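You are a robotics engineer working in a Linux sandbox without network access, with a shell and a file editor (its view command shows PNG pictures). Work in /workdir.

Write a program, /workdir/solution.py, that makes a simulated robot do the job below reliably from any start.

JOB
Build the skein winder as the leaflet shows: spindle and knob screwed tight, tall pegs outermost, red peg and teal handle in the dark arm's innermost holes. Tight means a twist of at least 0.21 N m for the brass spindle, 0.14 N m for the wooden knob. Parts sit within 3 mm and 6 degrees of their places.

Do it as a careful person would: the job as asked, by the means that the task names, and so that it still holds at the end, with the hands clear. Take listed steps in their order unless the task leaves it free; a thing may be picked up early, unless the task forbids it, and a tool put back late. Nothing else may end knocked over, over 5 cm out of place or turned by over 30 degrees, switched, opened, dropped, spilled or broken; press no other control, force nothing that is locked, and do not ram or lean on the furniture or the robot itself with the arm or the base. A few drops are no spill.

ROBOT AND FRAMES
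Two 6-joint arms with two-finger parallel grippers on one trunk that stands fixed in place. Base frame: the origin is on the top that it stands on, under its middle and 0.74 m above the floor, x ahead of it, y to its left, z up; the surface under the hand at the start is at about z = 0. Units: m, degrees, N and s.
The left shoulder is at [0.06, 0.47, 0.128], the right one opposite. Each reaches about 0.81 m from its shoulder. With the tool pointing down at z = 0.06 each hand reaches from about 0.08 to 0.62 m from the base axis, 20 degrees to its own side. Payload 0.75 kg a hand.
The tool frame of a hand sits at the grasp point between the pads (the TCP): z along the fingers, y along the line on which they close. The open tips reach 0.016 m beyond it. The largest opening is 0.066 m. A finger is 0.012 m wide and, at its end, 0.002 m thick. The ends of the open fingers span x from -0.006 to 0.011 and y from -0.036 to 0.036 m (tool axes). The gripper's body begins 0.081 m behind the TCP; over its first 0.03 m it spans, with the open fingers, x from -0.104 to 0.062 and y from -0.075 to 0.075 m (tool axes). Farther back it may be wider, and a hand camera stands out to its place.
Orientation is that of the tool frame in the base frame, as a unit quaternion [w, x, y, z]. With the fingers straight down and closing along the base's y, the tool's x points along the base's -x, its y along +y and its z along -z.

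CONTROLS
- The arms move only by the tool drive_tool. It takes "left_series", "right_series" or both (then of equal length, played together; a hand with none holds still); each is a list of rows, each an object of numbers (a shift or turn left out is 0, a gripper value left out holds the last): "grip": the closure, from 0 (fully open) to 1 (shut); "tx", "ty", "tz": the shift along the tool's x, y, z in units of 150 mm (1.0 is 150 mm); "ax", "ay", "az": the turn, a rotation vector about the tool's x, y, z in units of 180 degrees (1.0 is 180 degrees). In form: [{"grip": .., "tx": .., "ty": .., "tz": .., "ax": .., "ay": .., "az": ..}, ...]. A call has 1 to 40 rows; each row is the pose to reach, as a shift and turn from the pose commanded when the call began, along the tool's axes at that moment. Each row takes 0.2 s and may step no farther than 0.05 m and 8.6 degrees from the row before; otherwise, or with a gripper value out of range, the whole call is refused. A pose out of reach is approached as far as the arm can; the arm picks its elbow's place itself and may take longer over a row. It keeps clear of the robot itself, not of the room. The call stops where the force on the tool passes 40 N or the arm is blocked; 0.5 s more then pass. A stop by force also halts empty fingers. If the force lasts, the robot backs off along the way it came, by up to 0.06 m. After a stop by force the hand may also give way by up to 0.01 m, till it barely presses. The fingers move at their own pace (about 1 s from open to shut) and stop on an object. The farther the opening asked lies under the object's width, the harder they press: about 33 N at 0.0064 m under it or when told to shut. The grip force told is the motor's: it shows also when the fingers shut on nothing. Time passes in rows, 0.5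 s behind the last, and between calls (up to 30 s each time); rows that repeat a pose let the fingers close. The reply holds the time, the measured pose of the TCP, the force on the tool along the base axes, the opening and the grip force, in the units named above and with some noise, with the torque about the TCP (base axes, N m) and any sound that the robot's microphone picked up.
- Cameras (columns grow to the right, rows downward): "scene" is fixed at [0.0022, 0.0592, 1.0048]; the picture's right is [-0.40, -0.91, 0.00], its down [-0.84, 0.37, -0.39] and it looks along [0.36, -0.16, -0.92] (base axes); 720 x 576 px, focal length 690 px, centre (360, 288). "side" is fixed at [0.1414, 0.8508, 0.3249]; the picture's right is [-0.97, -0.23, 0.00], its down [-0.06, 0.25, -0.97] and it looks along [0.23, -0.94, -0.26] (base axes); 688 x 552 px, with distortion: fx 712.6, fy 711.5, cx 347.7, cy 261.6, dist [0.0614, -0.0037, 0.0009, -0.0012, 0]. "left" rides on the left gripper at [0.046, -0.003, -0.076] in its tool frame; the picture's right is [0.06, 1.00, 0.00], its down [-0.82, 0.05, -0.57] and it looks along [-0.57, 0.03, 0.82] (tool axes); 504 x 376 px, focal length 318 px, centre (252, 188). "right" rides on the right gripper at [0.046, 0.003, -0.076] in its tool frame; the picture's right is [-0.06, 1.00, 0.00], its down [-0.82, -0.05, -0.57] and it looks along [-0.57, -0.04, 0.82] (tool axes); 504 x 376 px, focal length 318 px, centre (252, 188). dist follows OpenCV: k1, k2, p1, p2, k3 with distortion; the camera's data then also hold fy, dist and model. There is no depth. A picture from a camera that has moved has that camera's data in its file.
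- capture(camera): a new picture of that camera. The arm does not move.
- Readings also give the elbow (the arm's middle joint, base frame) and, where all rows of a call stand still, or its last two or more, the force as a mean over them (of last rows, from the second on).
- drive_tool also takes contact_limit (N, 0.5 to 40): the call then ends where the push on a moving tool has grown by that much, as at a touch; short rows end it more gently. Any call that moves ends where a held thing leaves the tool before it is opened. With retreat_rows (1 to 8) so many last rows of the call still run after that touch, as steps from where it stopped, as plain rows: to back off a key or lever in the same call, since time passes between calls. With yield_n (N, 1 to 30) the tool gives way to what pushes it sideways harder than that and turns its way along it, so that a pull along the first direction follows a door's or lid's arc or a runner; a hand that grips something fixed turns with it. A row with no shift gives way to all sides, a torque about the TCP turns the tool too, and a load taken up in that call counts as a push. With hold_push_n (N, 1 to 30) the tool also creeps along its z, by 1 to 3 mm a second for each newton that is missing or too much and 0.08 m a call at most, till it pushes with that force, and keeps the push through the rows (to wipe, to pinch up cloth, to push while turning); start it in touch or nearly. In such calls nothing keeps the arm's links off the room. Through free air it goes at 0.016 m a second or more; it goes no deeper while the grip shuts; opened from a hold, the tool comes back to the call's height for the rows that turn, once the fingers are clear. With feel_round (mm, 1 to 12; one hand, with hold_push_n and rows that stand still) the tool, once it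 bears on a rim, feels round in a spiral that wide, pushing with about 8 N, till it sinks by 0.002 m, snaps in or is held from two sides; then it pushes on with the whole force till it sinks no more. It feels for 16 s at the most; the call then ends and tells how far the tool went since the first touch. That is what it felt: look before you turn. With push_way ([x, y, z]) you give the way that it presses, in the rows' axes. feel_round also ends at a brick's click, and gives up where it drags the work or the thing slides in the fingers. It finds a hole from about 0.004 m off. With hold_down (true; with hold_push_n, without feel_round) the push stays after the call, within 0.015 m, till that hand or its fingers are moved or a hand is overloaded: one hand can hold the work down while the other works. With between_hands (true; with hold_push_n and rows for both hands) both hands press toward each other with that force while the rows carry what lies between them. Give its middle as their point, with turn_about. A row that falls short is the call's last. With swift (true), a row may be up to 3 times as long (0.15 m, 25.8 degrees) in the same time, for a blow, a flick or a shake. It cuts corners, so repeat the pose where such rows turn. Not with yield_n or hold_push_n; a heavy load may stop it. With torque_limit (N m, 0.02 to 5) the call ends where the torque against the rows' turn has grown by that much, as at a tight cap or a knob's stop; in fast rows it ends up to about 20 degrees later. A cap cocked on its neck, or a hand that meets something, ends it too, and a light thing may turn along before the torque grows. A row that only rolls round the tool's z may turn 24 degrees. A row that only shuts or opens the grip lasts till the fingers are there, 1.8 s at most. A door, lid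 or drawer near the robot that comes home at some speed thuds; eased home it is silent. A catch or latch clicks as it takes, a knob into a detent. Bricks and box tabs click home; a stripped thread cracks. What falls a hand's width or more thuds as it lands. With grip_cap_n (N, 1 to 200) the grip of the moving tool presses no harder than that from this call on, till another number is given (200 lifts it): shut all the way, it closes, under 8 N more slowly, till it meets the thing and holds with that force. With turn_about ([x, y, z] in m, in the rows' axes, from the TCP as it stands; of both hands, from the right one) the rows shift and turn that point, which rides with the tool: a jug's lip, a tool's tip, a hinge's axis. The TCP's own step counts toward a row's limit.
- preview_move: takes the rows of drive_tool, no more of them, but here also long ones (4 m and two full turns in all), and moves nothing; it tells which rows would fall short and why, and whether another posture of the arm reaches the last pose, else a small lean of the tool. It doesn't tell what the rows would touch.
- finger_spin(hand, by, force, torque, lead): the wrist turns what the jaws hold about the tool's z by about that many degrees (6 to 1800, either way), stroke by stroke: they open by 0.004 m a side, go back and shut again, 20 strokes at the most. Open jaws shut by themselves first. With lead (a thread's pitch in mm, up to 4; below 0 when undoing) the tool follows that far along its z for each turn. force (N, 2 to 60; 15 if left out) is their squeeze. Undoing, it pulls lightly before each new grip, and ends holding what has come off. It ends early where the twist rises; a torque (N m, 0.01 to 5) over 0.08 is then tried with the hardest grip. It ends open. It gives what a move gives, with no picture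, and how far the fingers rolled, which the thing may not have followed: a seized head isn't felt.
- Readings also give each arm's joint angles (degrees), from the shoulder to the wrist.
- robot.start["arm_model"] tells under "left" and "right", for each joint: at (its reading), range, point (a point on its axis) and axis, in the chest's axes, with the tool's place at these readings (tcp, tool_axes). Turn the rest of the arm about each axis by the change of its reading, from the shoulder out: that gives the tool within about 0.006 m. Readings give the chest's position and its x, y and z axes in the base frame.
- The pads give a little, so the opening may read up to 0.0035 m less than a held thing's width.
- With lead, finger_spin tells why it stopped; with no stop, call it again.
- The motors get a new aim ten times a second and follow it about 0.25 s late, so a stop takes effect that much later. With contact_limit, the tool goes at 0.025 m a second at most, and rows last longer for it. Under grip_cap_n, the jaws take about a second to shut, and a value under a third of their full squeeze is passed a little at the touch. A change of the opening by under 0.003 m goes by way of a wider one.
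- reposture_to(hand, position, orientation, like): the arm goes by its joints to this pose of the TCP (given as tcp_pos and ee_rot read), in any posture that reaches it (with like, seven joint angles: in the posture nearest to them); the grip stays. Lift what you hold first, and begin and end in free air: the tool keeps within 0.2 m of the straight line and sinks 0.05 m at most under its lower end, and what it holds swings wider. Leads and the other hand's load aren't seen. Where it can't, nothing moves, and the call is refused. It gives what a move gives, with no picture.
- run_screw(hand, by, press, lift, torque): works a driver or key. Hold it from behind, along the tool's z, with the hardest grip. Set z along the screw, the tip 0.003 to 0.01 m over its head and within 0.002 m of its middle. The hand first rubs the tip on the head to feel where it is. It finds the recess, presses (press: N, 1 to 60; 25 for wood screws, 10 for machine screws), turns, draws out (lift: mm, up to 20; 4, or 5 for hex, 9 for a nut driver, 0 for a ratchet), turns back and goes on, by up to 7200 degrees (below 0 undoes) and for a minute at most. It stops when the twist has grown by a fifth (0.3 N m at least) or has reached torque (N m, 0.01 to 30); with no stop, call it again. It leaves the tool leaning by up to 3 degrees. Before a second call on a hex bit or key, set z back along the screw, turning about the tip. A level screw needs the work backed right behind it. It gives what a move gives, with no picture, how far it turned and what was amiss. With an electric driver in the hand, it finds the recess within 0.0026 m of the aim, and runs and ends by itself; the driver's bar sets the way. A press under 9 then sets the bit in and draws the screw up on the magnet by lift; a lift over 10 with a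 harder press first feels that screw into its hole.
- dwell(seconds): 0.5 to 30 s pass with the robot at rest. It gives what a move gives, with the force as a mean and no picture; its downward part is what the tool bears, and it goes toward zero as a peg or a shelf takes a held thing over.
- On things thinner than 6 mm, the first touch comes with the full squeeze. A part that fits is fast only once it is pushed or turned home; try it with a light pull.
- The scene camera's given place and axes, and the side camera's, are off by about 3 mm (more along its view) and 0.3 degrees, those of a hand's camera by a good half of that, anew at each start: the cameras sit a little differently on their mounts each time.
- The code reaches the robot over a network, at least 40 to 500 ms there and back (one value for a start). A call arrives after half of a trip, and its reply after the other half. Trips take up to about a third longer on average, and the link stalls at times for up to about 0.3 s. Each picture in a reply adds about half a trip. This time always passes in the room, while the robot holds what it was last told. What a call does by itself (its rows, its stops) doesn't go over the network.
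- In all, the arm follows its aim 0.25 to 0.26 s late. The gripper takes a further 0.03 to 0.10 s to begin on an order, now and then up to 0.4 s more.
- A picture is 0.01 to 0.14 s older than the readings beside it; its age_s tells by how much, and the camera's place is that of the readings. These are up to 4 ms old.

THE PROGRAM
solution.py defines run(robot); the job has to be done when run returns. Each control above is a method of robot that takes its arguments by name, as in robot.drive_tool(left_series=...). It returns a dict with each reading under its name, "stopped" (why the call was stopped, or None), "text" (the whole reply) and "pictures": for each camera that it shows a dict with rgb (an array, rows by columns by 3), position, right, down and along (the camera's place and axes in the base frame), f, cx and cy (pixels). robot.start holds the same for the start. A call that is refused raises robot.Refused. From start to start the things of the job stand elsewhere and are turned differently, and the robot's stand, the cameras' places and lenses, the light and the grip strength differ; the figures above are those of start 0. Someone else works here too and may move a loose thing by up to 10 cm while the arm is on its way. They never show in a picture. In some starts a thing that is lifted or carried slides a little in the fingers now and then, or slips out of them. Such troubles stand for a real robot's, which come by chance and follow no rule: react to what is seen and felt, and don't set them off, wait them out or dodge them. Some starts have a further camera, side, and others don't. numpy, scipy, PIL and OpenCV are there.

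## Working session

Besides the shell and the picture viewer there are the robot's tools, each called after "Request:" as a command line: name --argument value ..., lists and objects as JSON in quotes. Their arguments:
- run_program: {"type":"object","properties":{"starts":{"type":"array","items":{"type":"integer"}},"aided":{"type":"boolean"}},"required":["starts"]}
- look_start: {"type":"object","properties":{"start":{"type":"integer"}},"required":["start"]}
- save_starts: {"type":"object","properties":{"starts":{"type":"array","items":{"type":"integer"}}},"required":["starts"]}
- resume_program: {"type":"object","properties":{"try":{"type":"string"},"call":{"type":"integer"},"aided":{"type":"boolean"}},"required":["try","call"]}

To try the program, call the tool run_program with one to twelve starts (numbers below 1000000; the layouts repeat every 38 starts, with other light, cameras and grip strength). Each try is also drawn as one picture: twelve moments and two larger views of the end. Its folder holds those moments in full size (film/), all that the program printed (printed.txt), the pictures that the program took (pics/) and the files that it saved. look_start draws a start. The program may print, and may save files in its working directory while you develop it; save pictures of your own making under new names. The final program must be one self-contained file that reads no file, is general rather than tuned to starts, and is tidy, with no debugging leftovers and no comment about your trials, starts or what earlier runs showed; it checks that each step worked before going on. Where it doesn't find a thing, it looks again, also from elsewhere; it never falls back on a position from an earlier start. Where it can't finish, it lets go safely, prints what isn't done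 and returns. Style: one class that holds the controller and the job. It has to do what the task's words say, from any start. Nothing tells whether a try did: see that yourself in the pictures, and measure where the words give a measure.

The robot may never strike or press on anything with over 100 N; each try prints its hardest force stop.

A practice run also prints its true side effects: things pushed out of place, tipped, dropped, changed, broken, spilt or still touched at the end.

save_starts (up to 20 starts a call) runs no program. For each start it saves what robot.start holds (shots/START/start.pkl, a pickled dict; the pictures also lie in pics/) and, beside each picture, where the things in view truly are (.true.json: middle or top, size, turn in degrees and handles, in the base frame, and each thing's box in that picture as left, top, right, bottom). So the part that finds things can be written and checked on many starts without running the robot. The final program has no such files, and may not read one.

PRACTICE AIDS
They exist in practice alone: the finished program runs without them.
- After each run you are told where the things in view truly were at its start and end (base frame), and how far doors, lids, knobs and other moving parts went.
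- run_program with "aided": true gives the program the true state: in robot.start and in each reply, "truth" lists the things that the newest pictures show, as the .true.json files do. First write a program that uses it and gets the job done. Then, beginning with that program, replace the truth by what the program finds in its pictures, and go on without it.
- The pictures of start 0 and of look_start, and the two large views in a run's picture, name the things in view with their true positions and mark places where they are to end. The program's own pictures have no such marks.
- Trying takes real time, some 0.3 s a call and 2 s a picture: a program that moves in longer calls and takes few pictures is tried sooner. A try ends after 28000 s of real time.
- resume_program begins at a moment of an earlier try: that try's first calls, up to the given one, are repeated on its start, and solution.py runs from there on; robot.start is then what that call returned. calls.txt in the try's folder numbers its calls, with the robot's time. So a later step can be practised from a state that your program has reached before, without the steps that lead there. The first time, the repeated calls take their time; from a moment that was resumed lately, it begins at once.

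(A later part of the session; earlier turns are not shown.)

```bash
cd /workdir; cat src/c_find.py
```

```text
    # ------------------------------------------------------------ finding things anew

    def covered(self, view, names):
        """The pixels that these parts fill."""
        mask, others = np.zeros(view.blind.shape, np.uint8), self.others_in(view)
        for name in names:
            cloud = SHAPES[name].cloud
            seen = apply(others[name], cloud if SHAPES[name].profile is not None
                         else np.vstack([cloud, cloud * [1, 1, 0]]))
            seen = seen[seen[:, 2] > 0.02]
            if len(seen):
                cv2.fillConvexPoly(mask, cv2.convexHull(project(view, seen).round().astype(np.int32)), 1)
        return cv2.dilate(mask, np.ones((3, 3)))

    def free_colour(self, view, name):
        """Where the part's colour shows and no other known part accounts for it."""
        known = [other for other in self.parts() if other != name and (other != "board" or name in BARS)]
        return self.colour_map(view, SHAPES[name].colour) * (1 - self.covered(view, known))

    def strange(self, view, name):
        """Where the picture shows neither the table nor another known part."""
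        known = [other for other in self.parts() if other != name]
        return (1 - self.colour_map(view, "table")) * (1 - self.covered(view, known))

    def large_guesses(self, view, name, floor):
        """The likeliest poses of a bar, the board or the leaflet, by colour inside and none around."""
        shape, camera, sheet = SHAPES[name], inv(self.pose(view.camera)), name == "leaflet"
        match = cv2.GaussianBlur(self.free_colour(view, name), (0, 0), 3 if sheet else 1)
        places = grid((*TABLE[0], floor), (*TABLE[1], floor), 0.012 if sheet else 0.006)
        if not sheet:
            middle = project(view, apply(camera, places + [0, 0, shape.top]))
            places = places[sample(cv2.dilate(match, np.ones((5, 5))), np.clip(middle[:, None], -9, 9999))[:, 0] > 0.4]
        core, found = shape.core[::len(shape.core) // 30 + 1], []
        for yaw in np.arange(-9, 10, 3) * DEG if sheet else np.arange(-90, 90, 3) * DEG:
            rest = turn("z", yaw) @ shape.rests[0]
            points = apply(camera, places)[:, None] + apply(rest, np.vstack([core, shape.halo])) @ camera[:3, :3].T
            if len(places):
                values = sample(match, np.clip(project(view, points), -9, 9999), 0.1)
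                score = values[:, :len(core)].mean(1) - values[:, len(core):].mean(1)
                found += [(score[k], frame(places[k]) @ rest) for k in np.argsort(-score)[:30]]
        guesses = []
        for score, pose in sorted(found, key=lambda item: -item[0]):
            if score > 0.1 and all(np.linalg.norm((pose - other)[:3, 3]) > 0.025 for other in guesses):
                guesses.append(pose)
        return guesses[:10] * 4 if sheet else guesses[:4] * 2

    def small_guesses(self, view, name):
        """Poses in which a small part might rest, at the likeliest spots of its colour."""
        shape, camera = SHAPES[name], self.pose(view.camera)
        match, middle = self.free_colour(view, name), shape.core.mean(0)
        size = max(shape.side, shape.top / 6) * view.focal / camera[2, 3]
        if name == "knob":
            darker = cv2.morphologyEx(view.tone[..., 0], cv2.MORPH_BLACKHAT, np.ones((int(3 * size) | 1,) * 2))
            match = match * np.clip(darker / 0.3, 0, 1)
        around = np.maximum(match, self.strange(view, name))
        spots = cv2.GaussianBlur(match, (0, 0), 0.5 * size) - cv2.GaussianBlur(around, (0, 0), 1.8 * size)
        pixels = peaks(spots, 40, int(3 * size) | 1)
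        places = back_project(view, camera, pixels, middle[2])
        inside = ((places[:, :2] > TABLE[0]) & (places[:, :2] < TABLE[1])).all(1)
        guesses = []
        for pixel in pixels[inside][:5 if name == "knob" else 3]:
            for rest in shape.rests:
                for yaw in np.arange(0, 360, 360 if abs(rest[2, 2]) > 0.9 else 30) * DEG:
                    pose = turn("z", yaw) @ rest
                    centre = apply(pose, middle)
                    floor = self.floor_at(back_project(view, camera, pixel[None], centre[2] + 0.018)[0])
                    place = back_project(view, camera, pixel[None], centre[2] + floor)[0]
                    guesses.append(shift(*(place - centre)[:2], floor) @ pose)
        return guesses

    def floor_at(self, point):
        if "board" not in self.parts():
            return 0.0
        x, y, _ = np.abs(apply(inv(self.pose("board")), point))
        return SHAPES["board"].top if x < SHAPES["board"].end and y < SHAPES["board"].side else 0.0

    def seek(self, view, name, floor=0.0):
        """The best fit of a part that may rest anywhere in the picture, or None."""
        shape = SHAPES[name]
        large = shape.profile is None
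        camera, motion = self.locate(view.camera)
        others, best = self.others_in(view), None
        match = self.free_colour(view, name) if large else self.strange(view, name)
        guesses = self.large_guesses(view, name, floor) if large else self.small_guesses(view, name)
        stocked = name in self.nodes and self.nodes[name].parent == "board"
        for count, pose in enumerate([self.pose(name)] + guesses if stocked else guesses):
            if large and name in self.nodes and self.pose(name)[:3, 0] @ pose[:3, 0] < 0:
                pose = pose @ turn("z", np.pi)
            about = frame(apply(pose, shape.core.mean(0)))
            reach = max(3, 0.08 * shape.top / MM)
            sigma = spread((6, 6, 0.1), (0.05, 0.05, 2)) if large else spread((reach, reach, 0.2), (0.3, 0.3, 12))
            if name == "leaflet":
                sigma = spread((8, 8, 3), (0.5, 2, 2))
            change, shake = adjoint(inv(pose) @ about) * sigma, adjoint(inv(pose)) @ motion
            fit = self.fit(view, name, inv(camera) @ pose, change @ change.T + shake @ self.covariance @ shake.T,
                           others)
            if fit is None or fit.share < 0.4:
                continue
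            hull = cv2.convexHull(project(view, apply(fit.pose, shape.cloud)).round().astype(np.int32))
            inside = cv2.fillConvexPoly(np.zeros(match.shape, np.uint8), hull, 1)
            ring = cv2.dilate(inside, np.ones((11, 11))) > cv2.dilate(inside, np.ones((3, 3)))
            likeness = min(1, 0.3 + fit.colour) * (1 - 0.8 * match[ring].mean())
            fit.merit = fit.edges * (fit.edges ** 3 if name == "leaflet" else likeness)
            fit.merit *= 0.85 ** sum(np.linalg.norm((about - spot)[:2, 3]) < 0.015 for spot in self.mirages[name])
            self.noted(view, name, fit)
            if fit.merit > (best.merit if best else GOOD_FIT - 0.05):
                best, fit.guess, fit.about, fit.sigma = fit, pose, about, sigma
                fit.parent = "board" if stocked and count == 0 else None
        return best

    def find(self, view, name):
        """Enters a part anew if the picture shows it anywhere."""
        fit = self.seek(view, name)
        if fit:
            self.add(name, fit.parent, inv(self.pose(fit.parent)) @ fit.guess, np.zeros(6))
            self.nodes[name].lost = False
            self.loosen(name, fit.about, fit.sigma * [2, 2, 1, 1, 1, 1])
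            self.fuse(view.camera, name, fit)
        return bool(fit)

    def find_winder(self, view):
        """Finds the winder by its uppermost bar, if it is not where it was."""
        top = [name for name in self.built if name in BARS][-1]
        if view.seen.get(top) is not False:
            return
        was, self.nodes["foot"].lost = self.pose(top), True
        fit = self.seek(view, top, was[2, 3])
        self.nodes["foot"].lost = False
        if fit:
            now = self.pose(view.camera) @ fit.pose
            spun = turn("z", heading(now[:3, 0]) - heading(was[:3, 0]))
            if "pale arm" in self.built and np.linalg.norm((now - was)[:2, 3]) < 0.015:
                self.add("pale arm", "spindle", spun @ self.nodes["pale arm"].local, spread(0.3, (1, 1, 2)))
                spun = np.eye(4)
            moved = shift(*now[:2, 3]) @ spun @ shift(*-was[:2, 3])
            self.add("foot", None, moved @ self.pose("foot"), spread((4, 4, 0.1), (0.05, 0.05, 2)))
            view.seen = self.take_in(view)

    def stock_board(self, view):
        """Enters the washers and tall pegs, which stand at the board's two ends."""
        white, seen = self.colour_map(view, "white", 1), inv(self.pose(view.camera)) @ self.pose("board")
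        washers = np.array(list(WASHERS.values())) * MM
        ends = [sample(white, project(view, apply(seen, washers * [way, 1, 1] + [0, 0.008, 0.003]))).sum()
                for way in (1, -1)]
        if ends[1] > ends[0]:
            self.add("board", None, self.pose("board") @ turn("z", np.pi), spread((4, 4, 0.1), (0.05, 0.05, 1)))
        for name, place in {**WASHERS, **TALL_PEGS}.items():
            self.add(name, "board", frame(np.array(place) * MM), spread(0.5, 0.5))

    def find_all(self, view):
        """Searches a picture for every thing whose place is not known; tells which are still missing."""
        for name in ("leaflet", "board") + BARS[::-1] + tuple(WASHERS) + tuple(TALL_PEGS) + SMALL_PARTS:
            new = name not in self.nodes
            if name not in (*WASHERS, *TALL_PEGS) if new else self.nodes[name].lost:
                if self.find(view, name) and new and name == "board":
                    self.stock_board(view)

    def map_clutter(self, view):
        """Points on the things that are no part of the job: each as tall as the scene picture allows."""
        grey = cv2.GaussianBlur(view.tone[..., 0], (0, 0), 1.2)
        marked = (cv2.morphologyEx(grey, cv2.MORPH_GRADIENT, np.ones((3, 3))) > 0.09)
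        marked = (marked | (self.colour_map(view, "table") < 0.3)).astype(np.uint8)
        pixels = np.argwhere(view.blind)
        robot = pixels[back_project(view, self.pose("scene"), pixels[:, ::-1], 0)[:, 0] < BACK_OF_TABLE]
        explained = self.covered(view, self.parts())
        explained[tuple(robot.T)] = 1
        marked[cv2.dilate(explained, np.ones((13, 13))) > 0] = 0
        for operation, size in ((cv2.MORPH_CLOSE, 21), (cv2.MORPH_OPEN, 13)):
            marked = cv2.morphologyEx(marked, operation, cv2.getStructuringElement(cv2.MORPH_ELLIPSE, (size, size)))
        points = grid((0.1, -0.56, 0), (0.74, 0.56, 0), 0.012)[:, None] + np.outer(np.arange(10) * 0.02, [0, 0, 1])
        pixels = np.clip(project(view, apply(inv(self.pose("scene")), points)), 0, view.size - 1)
        filled = np.logical_and.accumulate(sample(marked, pixels) > 0, 1)
        self.clutter = points[filled & (points[..., 2] < np.where(points[..., 0] > BACK_OF_TABLE, 0.19, 0.07))]
```

```bash
cd /workdir; cat src/d_move.py
```

```text
    # ------------------------------------------------------------ moving

    def tool(self, hand):
        return self.pose(hand + " tool")

    def joints_for(self, hand, tool):
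        """The true joint angles at which the tool has this pose."""
        return arm_joints(inv(self.pose(hand + " base")) @ tool @ inv(self.nodes[hand + " tool"].local))

    def digest(self, hand, reply, aim):
        """Takes in a reply.  The downward push is read from the shoulder's torque, less its friction.

        After a stop the robot has made the measured pose its commanded one."""
        arm, self.reply = self.arms[hand], reply
        before = arm.reading
        for side in HANDS:
            self.read(side)
        moved = twist_of(inv(before) @ arm.reading)
        self.drift(hand, np.linalg.norm(moved[:3]) + 0.1 * np.linalg.norm(moved[3:]))
        wrist, force = arm_frames(arm.joints)[4][:3, 3], np.array(reply[hand + "_ft_force"])
        lever = np.hypot(*wrist[:2])
        arm.push = force[2] - (force[:2] @ wrist[:2] * wrist[2] / lever + SHOULDER_FRICTION) / lever
        self.halted = reply["stopped"] or "out of reach" in reply["text"] and "it is out of reach"
        if self.halted:
            aim, arm.way = arm.reading, np.zeros(6)
        arm.aim = aim
        if arm.holds and arm.opening < arm.held_width - 0.007:
            name, arm.holds = arm.holds, None
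            self.attach(name, None)
            self.nodes[name].lost = True
            raise Setback(f"the {name} is not in the hand")

    def drive(self, hand, aims, step=0.035, rest=0, grip=None, **options):
        """Drives through commanded poses in short rows; tells whether it got through."""
        arm = self.arms[hand]
        rows = []
        for start, end in itertools.pairwise([arm.aim, *aims]):
            way = twist_of(inv(start) @ end)
            count = int(max(np.linalg.norm(way[:3]) / step, np.linalg.norm(way[3:]) / (8 * DEG))) + 1
            rows += [blend(start, end, (k + 1) / count) for k in range(count)]
        rows += rows[-1:] * rest
        while rows:
            twists = [twist_of(inv(arm.aim) @ row) for row in rows[:40]]
            count = next((k for k, twist in enumerate(twists) if np.linalg.norm(twist[3:]) > 2.6), len(twists))
            series = [dict(zip(("tx", "ty", "tz", "ax", "ay", "az"), (twist / ROW_UNITS).tolist()),
                           **({} if grip is None else {"grip": grip})) for twist in twists[:count]]
            self.digest(hand, self.robot.drive_tool(**{hand + "_series": series}, **options), rows[count - 1])
            if self.halted:
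                return False
            rows = rows[count:]
        return True

    def follow(self, hand, path, kick=0.4, gain=1.0, **options):
        """Takes the true tool along a path of joint angles, allowing for the joints' friction."""
        arm = self.arms[hand]
        last = self.joints_for(hand, self.tool(hand))
        aim, aims = arm_joints(inv(frame(SHOULDER[hand])) @ arm.aim), []
        for joints in path:
            change = wrap(joints - last)
            way = np.where(np.abs(change) > 0.03 * DEG, np.sign(change), arm.way)
            aim = aim + gain * change + (way - arm.way) * DEAD_BAND * kick
            aim[2] = max(aim[2], 16 * DEG)
            arm.way, last = way, joints
            aims.append(frame(SHOULDER[hand]) @ arm_frames(aim)[-1])
        return self.drive(hand, aims, **options)

    def line(self, hand, goal, step=0.02, **options):
        """Moves the tool straight to a pose."""
        start = self.tool(hand)
        way = twist_of(inv(start) @ goal)
        count = int(max(np.linalg.norm(way[:3]) / step, np.linalg.norm(way[3:]) / (5 * DEG))) + 1
        return self.follow(hand, [self.joints_for(hand, blend(start, goal, (k + 1) / count)) for k in range(count)],
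                           **options)

    def settle(self, hand, goal, point=(0, 0, 0), within=0.5 * MM, height=1.5 * MM, tries=10):
        """Corrects the tool until a point that it carries is where it would be at the goal."""
        for attempt in range(tries + 1):
            tool = self.tool(hand)
            miss = apply(goal, point) - apply(tool, point)
            askew = np.linalg.norm(twist_of(inv(tool) @ goal)[3:])
            if np.hypot(*miss[:2]) < within and abs(miss[2]) < height and askew < within / MM * 1.2 * DEG:
                return True
            if attempt < tries:
                self.follow(hand, [self.joints_for(hand, goal)], kick=0.33 * 0.9 ** attempt)
        return False

    def turns_to(self, hand, goal, point):
        """Turns of four joints that take a carried point to its place at the goal, and how far each moves it.

        Waist and wrist see to the sideways miss and the heading, the shoulder to the height."""
        tool = self.tool(hand)
        spot = apply(tool, point)
        twists = self.locate(hand)[1][:, self.nodes[hand + " joints"].rows]
        effects = np.vstack([twists[:3] + np.cross(twists[3:].T, spot).T, twists[5] * 0.04])
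        miss = np.r_[apply(goal, point) - spot, twist_of(goal @ inv(tool))[5] * 0.04]
        levers = np.linalg.norm(effects, axis=0)
        third = max((4, 3, 2), key=lambda k: abs(np.linalg.det(effects[:, [0, 1, k, 5]])) / levers[k] * (k + 4))
        turns = np.zeros(6)
        turns[[0, 1, third, 5]] = np.linalg.solve(effects[:, [0, 1, third, 5]], miss)
        return turns, np.abs(turns) * levers

    def trim(self, hand, goal, point, within=0.45 * MM, tries=8):
        """Sets waist and wrist so that the shoulder alone, which spoils no aim, can finish the move."""
        for _ in range(tries):
            turns, ways = self.turns_to(hand, goal, point)
            wanted = (ways > within) & (np.arange(6) != 1)
            joints = self.joints_for(hand, self.tool(hand)) + turns * wanted
            if not wanted.any() or not self.follow(hand, [joints], kick=0.1, gain=0.8):
                return

    def dip(self, hand, distance, step=0.004):
        """Lowers the command by the shoulder alone."""
        arm = self.arms[hand]
        aim = arm_joints(inv(frame(SHOULDER[hand])) @ arm.aim)
        aim[1] += distance / np.hypot(*(arm.reading[:3, 3] - SHOULDER[hand])[:2])
        arm.way = np.where(np.arange(6) == 1, float(distance > 0), arm.way)
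        self.drive(hand, [frame(SHOULDER[hand]) @ arm_frames(aim)[-1]], step=step)

    def bear(self, hand, force):
        """Presses down with about this force; a little below zero takes the weight off."""
        for _ in range(int(4 + abs(force) / 5)):
            missing = force - self.arms[hand].push
            if abs(missing) < 1.8:
                return
            self.dip(hand, np.clip(missing / STIFFNESS, -0.008, 0.004))

    def set_fingers(self, hand, opening):
        grip = float(np.clip(1 - opening / FULL_OPENING, 0, 1))
        self.drive(hand, [self.arms[hand].aim], rest=1, grip=grip)

    # ------------------------------------------------------------ keeping clear

    def things(self, skip):
        """Points on the furniture and on all parts but these."""
        return np.vstack([self.fixtures, self.clutter]
                         + [apply(self.pose(name), SHAPES[name].cloud) for name in self.parts() if name not in skip])

    def body_of(self, hand, tool):
        """Points on the hand and its forearm at a tool pose."""
        wrist = self.pose(hand + " base") @ arm_frames(self.joints_for(hand, tool))[3]
        return np.vstack([apply(wrist, FOREARM_CLOUD), apply(tool, HAND_CLOUD)])

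    def obstacles(self, hand, skip=()):
        """Points on everything that this hand and its load must not touch; an idle hand can make way."""
        other, points = OTHER[hand], self.things({*skip, self.arms[hand].holds})
        busy = self.arms[other].holds or self.arms[other].steadies
        return np.vstack([points, self.body_of(other, self.tool(other))]) if busy else points

    def reach(self, hand, tool):
        """The joint angles for a tool pose, or None if the arm cannot take it with room to spare."""
        joints, (low, high) = self.joints_for(hand, tool), JOINT_RANGE + self.nodes[hand + " joints"].local
        return None if (joints < low).any() or (joints > high).any() or self.elbow_out(hand, joints) else joints

    @staticmethod
    def elbow_out(hand, joints):
        """Whether the upper arm leans out over the side of the table."""
        return np.sin(joints[1]) * np.sin(joints[0]) * np.sign(SHOULDER[hand][1]) > 0.22

    def clearance(self, tool, opening, points, load=None):
        """The room around the hand; the fingers and the load, given as (shape, pose in the tool), need less."""
        local = apply(inv(tool), points)
        local = local[((local - [0, 0, -0.07]) ** 2).sum(1) < 0.26 ** 2]
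        palm = apply(tool, np.vstack([piece.points for piece in PALM]))
        room = [0.06, palm[:, 2].min(), palm[:, 1].min() - TABLE[0][1] + 0.01]
        if len(local):
            room += [distance_to(piece, local) for piece in PALM]
            room += [distance_to(piece, local - [0, side * opening / 2, 0]) + 0.008
                     for side in FINGERS for piece in FINGERS[side]]
        if load:
            shape, place = load
            body = apply(tool @ place, shape.box.points)
            room += [distance_to(shape.box, apply(inv(tool @ place), points)) + 0.008, body[:, 1].min() - TABLE[0][1]]
        return min(room)

    def load_of(self, hand):
        name = self.arms[hand].holds
        return name and (SHAPES[name], self.nodes[name].local)

    def lowest(self, hand, tool):
        """The height of the lowest point of the fingers and their load."""
        load = self.load_of(hand)
        below = [apply(tool @ load[1], load[0].box.points)[:, 2].min()] if load else []
        return min([*apply(tool, TIP_EDGE)[:, 2], *below])

    def raised(self, hand, tool, rise):
        """The tool lifted, and drawn in or let out as far as the arm's reach demands."""
        outward = np.r_[(tool[:3, 3] - SHOULDER[hand])[:2], 0]
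        outward /= np.linalg.norm(outward)
        for move in sorted(np.arange(-0.16, 0.17, 0.02), key=abs):
            pose = frame(outward * move + [0, 0, rise]) @ tool
            if self.reach(hand, pose) is not None:
                return pose
        return shift(z=rise) @ tool

    def route(self, hand, goal, rises, swing):
        """Joint angles for going up, across and down; swing pushes the middle of the way outward."""
        start = self.tool(hand)
        tops = [self.raised(hand, pose, rise) for pose, rise in zip((start, goal), rises)]
        legs = [[self.joints_for(hand, blend(low, top, share)) for share in np.linspace(0, 1, int(rise / 0.025) + 2)]
                for low, top, rise in zip((start, goal), tops, rises)]
        first, last = legs[0][-1], legs[1][-1]
        shares = np.linspace(0, 1, int(np.max(np.abs(last - first) * [0.5, 0.5, 0.4, 0.2, 0.2, 0.2]) / 0.025) + 3)
        across = [first + (last - first) * s + swing * np.sin(np.pi * s) * np.array([0, 1, -1.3, 0, 0.3, 0])
                  for s in shares[1:-1]]
        bounds = np.vstack([legs[0][0], legs[1][0], JOINT_RANGE + self.nodes[hand + " joints"].local])
        return np.clip(legs[0][1:] + across + legs[1][::-1], bounds.min(0), bounds.max(0))

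    def plan_way(self, hand, goal, opening):
        """The lowest way to a pose in free air that keeps well clear of everything."""
        other = self.body_of(OTHER[hand], self.tool(OTHER[hand]))
        points, nearby = np.vstack([self.things([self.arms[hand].holds]), other]), cKDTree(other)
        base, ends, load = self.pose(hand + " base"), (self.tool(hand), goal), self.load_of(hand)

        def room_at(joints):
            *_, wrist, _, _, tool = (base @ pose for pose in arm_frames(joints))
            return min(self.clearance(tool, opening, points, load), self.lowest(hand, tool) + 0.008,
                       nearby.query(apply(wrist, FOREARM_CLOUD), distance_upper_bound=0.07)[0].min() - 0.02)

        spare, best = [room_at(self.joints_for(hand, pose)) for pose in ends], None
        floors = [self.lowest(hand, pose) for pose in ends]
        for level, swing in itertools.product(min(floors) + np.arange(0, 0.25, 0.03), (0, 0.25, -0.25)):
            path = self.route(hand, goal, [max(level - floor, 0) for floor in floors], swing)
            margin = 0.0
            for joints in path:
                tool = base @ arm_frames(joints)[-1]
                need = min(0.035, *(room - 0.003 + 0.25 * np.linalg.norm((tool - pose)[:3, 3])
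                                    for room, pose in zip(spare, ends)))
                margin = min(margin, room_at(joints) - need, -0.03 * self.elbow_out(hand, joints))
            if best is None or margin > best[0] + 0.002:
                best = margin, path
            if margin >= 0:
                break
        if best[0] < -0.012: self.step_note("way %.0f" % (best[0] / MM), hand, None)
        return best[1]

    def travel(self, hand, goal, grip=0.0):
        """Takes the tool to a pose in free air; an empty hand sets its fingers on the way."""
        arm = self.arms[hand]
        opening, grip = (arm.opening, None) if arm.holds else (FULL_OPENING, grip)
        for _ in range(3):
            if self.follow(hand, self.plan_way(hand, goal, opening), rest=1, grip=grip):
                self.settle(hand, goal, within=3 * MM, height=4 * MM, tries=2)
                return
            if self.reply["stopped"]:
                break
        raise Setback(f"the {hand} arm was stopped on its way: {self.halted}")

    def park(self, hand):
        goal = pointing(SHOULDER[hand] + [0.2, 0.03, 0.14], 0)
        if np.linalg.norm((self.tool(hand) - goal)[:3, 3]) > 0.03:
            self.travel(hand, goal)

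    def view_from(self, hand, point, distance, swivel=0.0, lean=10 * DEG):
        """Takes a picture of a point from about this distance, with the wrist turned about this way."""
        outward, points, best = heading(point - SHOULDER[hand]), self.obstacles(hand), None
        ray = np.array([-0.36, 0, 0.93])
        for yaw, tilt, more in itertools.product(np.arange(-120, 121, 30) * DEG, np.arange(-15, 61, 15) * DEG,
                                                 (0, 0.05, 0.1, 0.17)):
            cost = abs(yaw - swivel) * 0.5 + abs(tilt - lean) + 6 * more
            tool = pointing(point, outward + yaw, tilt) @ frame(-ray * (distance + more) - LENS[hand])
            if (best is None or cost < best[0]) and self.reach(hand, tool) is not None:
                room = min(self.clearance(tool, FULL_OPENING, points, self.load_of(hand)), self.lowest(hand, tool))
                if room > 0.035:
                    best = cost, tool
        if best is None:
            return None
        self.travel(hand, best[1])
        return self.look(hand)
```

```bash
cd /workdir; cat src/e_skill.py
```

```text
    # ------------------------------------------------------------ picking

    def stance(self, hand, tool, opening, points, load=None):
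        """The cost of working at a tool pose and of rising from it, infinite if that cannot be done."""
        leeway = 0.008 if self.arms[hand].holds else 0
        upright = tool[2, 2] < -0.45 and apply(tool, TIP_EDGE)[:, 2].min() > -leeway
        joints = self.reach(hand, tool) if upright else None
        if joints is None or self.reach(hand, shift(z=0.055 if load else 0.025) @ tool) is None:
            return np.inf
        poses = [tool, shift(z=0.04) @ tool] + [tool @ shift(z=-0.028)] * bool(tool[2, 2] > -0.9)
        room = min(self.clearance(pose, opening, points, load) for pose in poses)
        if room < 0.006 - leeway:
            return np.inf
        return (3 * max(0, 1 - room / 0.035) ** 2 + 0.25 * abs(joints[5]) + 0.2 * abs(joints[3])
                + 2 * max(0, 0.6 - joints[4]) + 4 * max(0, 1 - joints[2]) + 0.5 * (1 + tool[2, 2]))

    def spins(self, hand, name, pose, hold, points, opening, carried):
        """The turns that leave a part looking the same, as (cost, angle): the one that suits the arm best first."""
        angles = np.arange(0, 360, 15) * DEG
        if name in BARS or name in WASHERS and self.nodes[name].parent == "board" and not carried:
            angles = np.add.outer((0, np.pi), (0,) if name in BARS else np.arange(-30, 31, 15) * DEG).ravel()
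        elif abs(pose[2, 2]) < 0.7:
            angles = heading(pose[2]) - heading(hold[:3, 1]) + np.array([-1, 1]) * np.pi / 2
        load = (SHAPES[name], inv(hold)) if carried else None
        stiff = 0.4 * (carried and name in PEGS)
        return sorted((self.stance(hand, pose @ turn("z", angle) @ hold, opening, points, load)
                       + stiff * abs(np.sin(angle)), angle) for angle in angles)

    def spins_for(self, hand, step):
        """The turns of the held part at its place, the best first."""
        name, points = step.part, self.obstacles(hand, self.bed_of(step))
        return self.spins(hand, name, self.pose(step.on) @ step.place, inv(self.nodes[name].local), points,
                          2 * SHAPES[name].side + NARROW_GAP, True)

    def holder_of(self, name):
        return next((hand for hand in HANDS if self.nodes[name].parent == hand + " tool"), None)

    def target(self, step):
        """Where the part is to end, also if what bears it is not in place yet."""
        bearer = next((other for other in self.steps if other.part == step.on and step.on not in self.built), None)
        return (self.target(bearer) if bearer else self.pose(step.on)) @ step.place

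    def plan_pick(self, step):
        """The hand, grasp (in the part's frame) and opening that suit both picking the part up and putting it in."""
        name, target = step.part, self.target(step)
        if hand := self.holder_of(name):
            return SimpleNamespace(cost=self.spins_for(hand, step)[0][0], hand=hand, grasp=None)
        best, width, parent = SimpleNamespace(cost=np.inf), 2 * SHAPES[name].side, self.nodes[name].parent
        from_above = step.on and (name == "knob" or name == "spindle" and parent == step.on)
        for hand in HANDS:
            here = self.obstacles(hand, [name, *(self.bed_of(step) if parent in self.built else [])])
            there = self.obstacles(hand, [name, *self.bed_of(step)])
            holds = enumerate(holds_on(name)[:1 if from_above else None])
            for gap, (kind, (cost, hold)) in itertools.product((WIDE_GAP, NARROW_GAP), holds):
                cost += 1.5 * (gap == NARROW_GAP) + max(self.tries[name, hand, kind] - 1, 0)
                if cost < best.cost:
                    pick, spin = self.spins(hand, name, self.pose(name), hold, here, width + gap, False)[0]
                    cost += pick
                if cost < best.cost:
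                    cost += self.spins(hand, name, target, hold, there, width + NARROW_GAP, True)[0][0]
                if cost < best.cost:
                    best = SimpleNamespace(cost=cost, hand=hand, kind=kind, grasp=turn("z", spin) @ hold,
                                           opening=width + gap)
        return best

    def confirm(self, hand, name):
        """Makes sure by a picture that a part is where the plan has it."""
        view = self.look(hand)
        if not view.seen.get(name) and not self.track(view, name, 3):
            self.nodes[name].lost = True
            self.mirages[name].append(frame(apply(self.pose(name), SHAPES[name].core.mean(0))))
            raise Setback(f"the {name} is not where it was")

    def close_in(self, hand, goal, stages):
        """Brings the open fingers toward a grasp, along the tool's axis."""
        for away in stages:
            self.line(hand, goal @ shift(z=-away), step=0.006)
            self.settle(hand, goal @ shift(z=-away), within=2 * MM, height=1.5 * MM + away / 4, tries=3)

    def close_on(self, hand, goal, stages):
        self.close_in(hand, goal, stages)
        self.trim(hand, shift(z=(self.tool(hand) - goal)[2, 3]) @ goal, [0, 0, 0.008])
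        self.set_fingers(hand, 0)

    def grip(self, name, plan):
        hand, grasp = plan.hand, plan.grasp
        self.tries[name, hand, plan.kind] += 1
        self.park(OTHER[hand])
        back = self.pose(name) @ grasp @ shift(z=-0.055)
        if self.reach(hand, back) is None or self.clearance(back, FULL_OPENING, self.obstacles(hand)) < 0.012:
            back = self.raised(hand, self.pose(name) @ grasp, 0.04)
        self.travel(hand, back)
        self.confirm(hand, name)
        self.set_fingers(hand, plan.opening)
        self.close_in(hand, self.pose(name) @ grasp, (0.028,))
        self.confirm(hand, name)
        self.close_on(hand, self.pose(name) @ grasp, (0.012, 0))
        self.take_hold(hand, name, grasp)

    def take_hold(self, hand, name, grasp):
        """The shut fingers have centred the part and squared it to themselves."""
        arm = self.arms[hand]
        if not -0.0075 < arm.opening - 2 * SHAPES[name].side < 0.003:
            self.shake(name, 3)
            raise Setback(f"the fingers missed the {name}")
        arm.holds, arm.held_width = name, arm.opening
        self.attach(name, hand + " tool")
        node = self.nodes[name]
        across = node.local[:3, :3] @ grasp[:3, 1]
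        node.local = screw(np.r_[0, 0, 0, np.cross(across, [0, 1, 0])]) @ node.local
        node.local = shift(y=-apply(node.local, grasp[:3, 3])[1]) @ node.local
        self.loosen(name, self.tool(hand), spread((0.4, 0.15, 0.5), (0.4, 0.6, 0.3)), keep=(1, 0, 1, 0, 1, 0))

    def lift(self, hand, height):
        """Raises the hand, straight up as far as the arm allows."""
        start = self.tool(hand)
        poses = [self.raised(hand, start, rise) for rise in np.linspace(0, height, int(height / 0.008) + 2)[1:]]
        self.follow(hand, [self.joints_for(hand, pose) for pose in poses], step=0.01, rest=1)

    # ------------------------------------------------------------ placing

    def goal_for(self, step, lift=0.0, aside=(0, 0)):
        """The tool pose that puts the held part so far above its place."""
        return self.pose(step.on) @ shift(*aside, lift) @ step.place @ step.spin @ inv(self.nodes[step.part].local)

    def height_of(self, step):
        return (self.pose(step.part) - self.pose(step.on) @ step.place)[2, 3]

    def carry(self, hand, step):
        """Brings the held part over its place, turned as suits the arm."""
        if not self.arms[OTHER[hand]].steadies:
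            cost, spin = self.spins_for(hand, step)[0]
            if np.isinf(cost):
                raise Setback(f"there is no room for the {step.part}")
            step.spin = turn("z", spin)
        self.travel(hand, self.goal_for(step, step.gate + 0.03))

    def bed_of(self, step):
        """The parts that the hand may come close to in this step."""
        return [name for name in self.built if name not in PEGS and step.on]

    def sink(self, hand, step, force, spot, lowest):
        """Lowers the held part to a height or until it bears with this force; keeps it on aim while it is free."""
        arm = self.arms[hand]
        for count in range(30):
            height = self.height_of(step)
            if count == 0 or height > step.gate + 0.002 and abs(arm.push) < TOUCH and step.on:
                self.trim(hand, self.goal_for(step, min(height, step.gate), spot), self.nodes[step.part].local[:3, 3])
            if arm.push > force and count or self.height_of(step) < lowest + MM:
                return
            if height > step.gate - 0.003 or arm.push > TOUCH or step.part in PEGS:
                self.dip(hand, 0.002 if abs(arm.push) < TOUCH else 0.003)
            else:
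                self.line(hand, shift(z=-0.004) @ self.tool(hand), step=0.002, kick=0)

    def sits(self, step, height):
        """Whether the part is upright at its place and at most so far above it."""
        pose, place = self.pose(step.part), self.pose(step.on) @ step.place
        aside = np.hypot(*(pose - place)[:2, 3])
        return (self.height_of(step) < height and aside < (1.5 if step.part == "knob" else 3.5) * MM
                and pose[:3, 2] @ place[:3, 2] > np.cos(9 * DEG))

    def hover(self, hand, step):
        """Holds the part just over its place, by pictures of both."""
        if self.height_of(step) < step.gate + 0.005:
            self.bear(hand, SLACK)
            self.lift(hand, step.gate + 0.018 - self.height_of(step))
        if self.sight_joint(hand, step) is False:
            raise Setback("the winder is not where it was")
        self.line(hand, self.goal_for(step, step.gate + 0.008), step=0.004)
        if not self.sight_joint(hand, step) and step.on:
            raise Setback("the winder cannot be seen")
        self.step_note("hover", hand, step)

    def seat(self, hand, step):
        """Lowers the held part into its place; where it bears on a rim, tries again and then the spots around."""
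        for attempt, spot in enumerate(SEARCH):
            if self.height_of(step) > step.gate - 0.004 or attempt % 5 == 0:
                self.hover(hand, step)
            self.sink(hand, step, min(5 + attempt, 10), spot, 0.001 if step.part in PEGS and step.on else -0.006)
            self.step_note("sunk", hand, step)
            if step.on is None:
                return
            if self.arms[hand].push > 1.5:
                self.bear(hand, 1.5)
            self.sight_joint(hand, step)
            self.step_note("seen", hand, step)
            if self.sits(step, step.snug + 0.6 * MM * attempt * (step.part in WASHERS)):
                return
        raise Setback(f"the {step.part} does not go in")

    def sight_joint(self, hand, step):
        """Takes a picture of the held part and of the work under it: True if that is seen, False if it is missing."""
        if step.on:
            self.shake(step.on, 1.5 if step.part in PEGS else 1)
        view = self.look(hand)
        if view.seen.get(step.part) is False and not any(self.track(view, step.part, bold) for bold in (4, 8, 16)):
            if step.on and self.height_of(step) > step.gate + 0.015:
                raise Setback(f"the {step.part} has slipped in the fingers")
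        bars = [name for name in self.built[::-1] if name in BARS and step.on]
        if any(view.seen.get(name) or self.track(view, name, 4) for name in bars):
            return True
        return False if False in map(view.seen.get, bars) else None

    def step_note(self, *a):
        pass

    def let_go(self, hand, step):
        """Takes the weight off the held part and opens the fingers as far as there is room."""
        name, width = step.part, 2 * SHAPES[step.part].side
        if name not in PEGS or step.on is None:
            self.bear(hand, SLACK)
        tool, points = self.tool(hand), self.obstacles(hand, self.bed_of(step))
        gap = next((gap for gap in (0.03, WIDE_GAP) if self.clearance(tool, width + gap, points) > 0.012), NARROW_GAP)
        self.attach(name, step.on)
        self.arms[hand].holds = None
        self.set_fingers(hand, width + gap)

    def release(self, hand, step):
        """Leaves the held part at its place and checks by a picture how it sits."""
        name = step.part
        self.let_go(hand, step)
        if step.on:
            sunk = self.height_of(step) if name in TIGHT else 0
            tilt = 4 if name in WASHERS or name in PEGS else 1
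            self.add(name, step.on, shift(z=sunk) @ step.place @ step.spin, spread((0.5, 0.5, 2), (tilt, tilt, 0.5)))
        else:
            place = self.pose(name) @ inv(step.place @ step.spin)
            self.add(name, None, shift(*place[:2, 3]) @ turn("z", heading(place[:3, 0])) @ step.place @ step.spin,
                     np.zeros(6))
        self.shake(name)
        top = apply(self.pose(name), SHAPES[name].cloud)[:, 2].max()
        if self.tool(hand)[2, 2] > -0.9:
            self.line(hand, self.tool(hand) @ shift(z=-0.025), step=0.008)
        self.lift(hand, max(top + 0.012 - self.lowest(hand, self.tool(hand)), 0.035))
        self.confirm(hand, name)
        self.step_note("released", hand, step)
        if step.on and not self.sits(step, step.play):
            raise Setback(f"the {name} does not sit as it should")

    # ------------------------------------------------------------ steadying

    def plan_press(self, hand, step):
        """The spot on one of the winder's arms, and the pose over it, that are most out of the other hand's way."""
        worker, workings, options = OTHER[hand], [], []
        for cost, spin in self.spins_for(worker, step):
            if np.isfinite(cost):
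                step.spin = turn("z", spin)
                body = np.vstack([self.body_of(worker, self.goal_for(step, lift)) for lift in (0, 0.04)])
                workings.append((cost, step.spin, cKDTree(body)))
        peg = apply(self.pose(step.on) @ step.place, SHAPES[step.part].cloud)
        points = np.vstack([self.obstacles(hand, BARS), peg])
        for name, along in itertools.product(("pale arm", "dark arm"), (-0.112, -0.075, 0.075, 0.112)):
            spot = np.array([along, 0, SHAPES[name].top + 0.004])
            for yaw, lean in itertools.product(np.arange(0, 360, 22.5) * DEG, np.array([0, 25, 45, 60]) * DEG):
                goal = pointing(apply(self.pose(name), spot), yaw, lean) @ shift(z=-FINGER_TIP)
                cost = self.stance(hand, goal, 0, points) + 15 * abs(along)
                if np.isfinite(cost):
                    body = self.body_of(hand, goal)
                    for more, spin, tree in workings:
                        gap = min(tree.query(body, distance_upper_bound=0.09)[0].min(), 0.09)
                        if gap > 0.035:
                            options.append((cost + more + 70 * (0.09 - gap), name, spot, goal, spin, gap))
        return min(options, key=lambda option: option[0], default=None)

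    def steady(self, hand, step):
        """Presses on the winder's arms while the other hand puts a peg in.

        Left to themselves the arms tip at a touch, spring back and rattle their pegs out."""
        self.park(OTHER[hand])
        plan = self.plan_press(hand, step)
        if plan is None:
            return
        cost, name, spot, goal, step.spin, gap = plan
        self.step_note("steady %s %s %.0f c%.1f gap%.0f lean%.0f" % (hand[0], name[:4], spot[0] / MM, cost, gap / MM, np.arccos(-goal[2, 2]) / DEG), hand, None)
        offset = goal[:3, 3] - apply(self.pose(name), spot)
        self.travel(hand, self.raised(hand, goal, 0.03), grip=0.97)
        self.shake(name)
        self.look(hand)
        goal[:3, 3] = apply(self.pose(name), spot) + offset
        self.line(hand, goal, step=0.006)
        self.settle(hand, goal, within=2 * MM, height=3 * MM, tries=3)
        self.press(hand)
        self.look(hand)

    def press(self, hand):
        """Bears on the winder's arm under the fingertips, which tips it as far as it goes."""
        arm = self.arms[hand]
        arm.steadies = True
        for _ in range(15):
            self.dip(hand, 0.004, step=0.002)
            if self.lowest(hand, self.tool(hand)) < 0.044:
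                raise Setback("the winder's arm is not under the fingers")
            if arm.push > 6.5:
                break
        toward = apply(inv(self.pose("spindle")) @ self.tool(hand), [0, 0, FINGER_TIP]) * [1, 1, 0]
        self.tip_arms(np.cross([0, 0, ARM_TIP], toward) / np.linalg.norm(toward))
        self.step_note("pressed z%.1f P%.1f" % (self.lowest(hand, self.tool(hand)) / MM, arm.push), hand, None)

    def tip_arms(self, tilt):
        spun = turn("z", heading(self.nodes["pale arm"].local[:3, 0]))
        self.add("pale arm", "spindle", screw(np.r_[0, 0, 0.041, tilt]) @ spun, spread(0.4, 1))

    def rocking(self):
        """Whether the winder moves between two pictures."""
        first = self.view_of("scene", self.robot.capture(camera="scene")["pictures"]["scene"])
        self.robot.dwell(seconds=0.5)
        second = self.view_of("scene", self.robot.capture(camera="scene")["pictures"]["scene"])
        change = cv2.GaussianBlur(first.tone - second.tone, (0, 0), 1.5)
        change = np.abs(change - np.median(change, (0, 1))).max(2)
        winder = (self.covered(second, self.built) > 0) & (second.blind == 0)
        self.step_note("stir %.3f" % np.percentile(change[winder], 98), "left", None)
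        return winder.any() and np.percentile(change[winder], 98) > 0.055

    def let_up(self, hand):
        """Eases the fingers off the winder's arm; presses again if that leaves the arms rocking."""
        for attempt in range(4):
            if attempt:
                self.press(hand)
            for _ in range(5):
                if self.lowest(hand, self.tool(hand)) < 0.066:
                    self.dip(hand, -0.012, step=0.001)
            self.tip_arms(np.zeros(3))
            if not self.rocking():
                break
        self.arms[hand].steadies = False
        self.lift(hand, 0.03)

    def stop_steadying(self):
        for hand in HANDS:
            if self.arms[hand].steadies:
                self.park(OTHER[hand])
                self.let_up(hand)

    # ------------------------------------------------------------ screwing

    def roll(self, hand, angle, step, rest=0, **options):
        """Turns the last joint alone; tells whether it got through."""
        count = int(abs(angle) / (150 * DEG)) + 1
        shares = np.pad(np.linspace(0, angle / count, int(abs(angle) / count / step) + 2)[1:], (0, rest), "edge")
        for _ in range(count):
            reply = self.robot.drive_tool(**{hand + "_series": [{"az": share / np.pi} for share in shares]}, **options)
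            self.digest(hand, reply, self.arms[hand].aim @ turn("z", angle / count))
            if self.halted:
                return False
        return True

    def regrip(self, hand, step):
        """Lets go of a part that stands in its thread, winds the wrist back and grips the part again."""
        name, arm = step.part, self.arms[hand]
        self.let_go(hand, step)
        self.add(name, step.on, step.place @ shift(z=self.height_of(step)), spread((0.3, 0.3, 1), 0.3))
        self.line(hand, shift(z=0.012) @ self.tool(hand))
        self.roll(hand, -ROLL_SPAN - arm.joints[5], 22 * DEG)
        self.shake(step.on)
        self.look(hand)
        grasp = frame(self.pose(name)[:3, 3]) @ turn("z", heading(-self.tool(hand)[:3, 0])) @ holds_on(name)[0][1]
        self.close_on(hand, grasp, (0,))
        arm.holds = name
        self.attach(name, hand + " tool")
        self.step_note("regripped", hand, step)

    def screw_home(self, hand, step):
        """Runs the held part down its thread, stroke by stroke, and tightens it; tells whether it got tight."""
        arm = self.arms[hand]
        for _ in range(14):
            self.bear(hand, 5)
            stopped = not self.roll(hand, ROLL_SPAN - arm.joints[5], 8 * DEG, torque_limit=0.1)
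            self.regrip(hand, step)
            if stopped:
                if self.tighten(hand, TIGHT[step.part] + 0.11):
                    return True
                self.regrip(hand, step)
        return False

    def tighten(self, hand, twist):
        """Turns on in small steps, bearing down so that the foot cannot turn along, until the twist is reached."""
        felt, lags = [0], []
        for count in range(25):
            if count % 5 == 0:
                self.bear(hand, 18 + 0.4 * count)
            self.roll(hand, 4 * DEG, 2 * DEG, rest=4)
            felt.append(self.reply[hand + "_ft_torque"][2])
            lags.append("%.2f/%.1f" % (felt[-1], (arm_joints(inv(frame(SHOULDER[hand])) @ self.arms[hand].aim)[5] - self.arms[hand].joints[5]) / DEG))
            if min(felt[-2:]) > twist:
                break
        self.step_note("tight %s" % " ".join(lags), hand, None)
        self.roll(hand, -twist_of(inv(self.arms[hand].reading) @ self.arms[hand].aim)[5], 2 * DEG)
        return min(felt[-2:]) > twist
```

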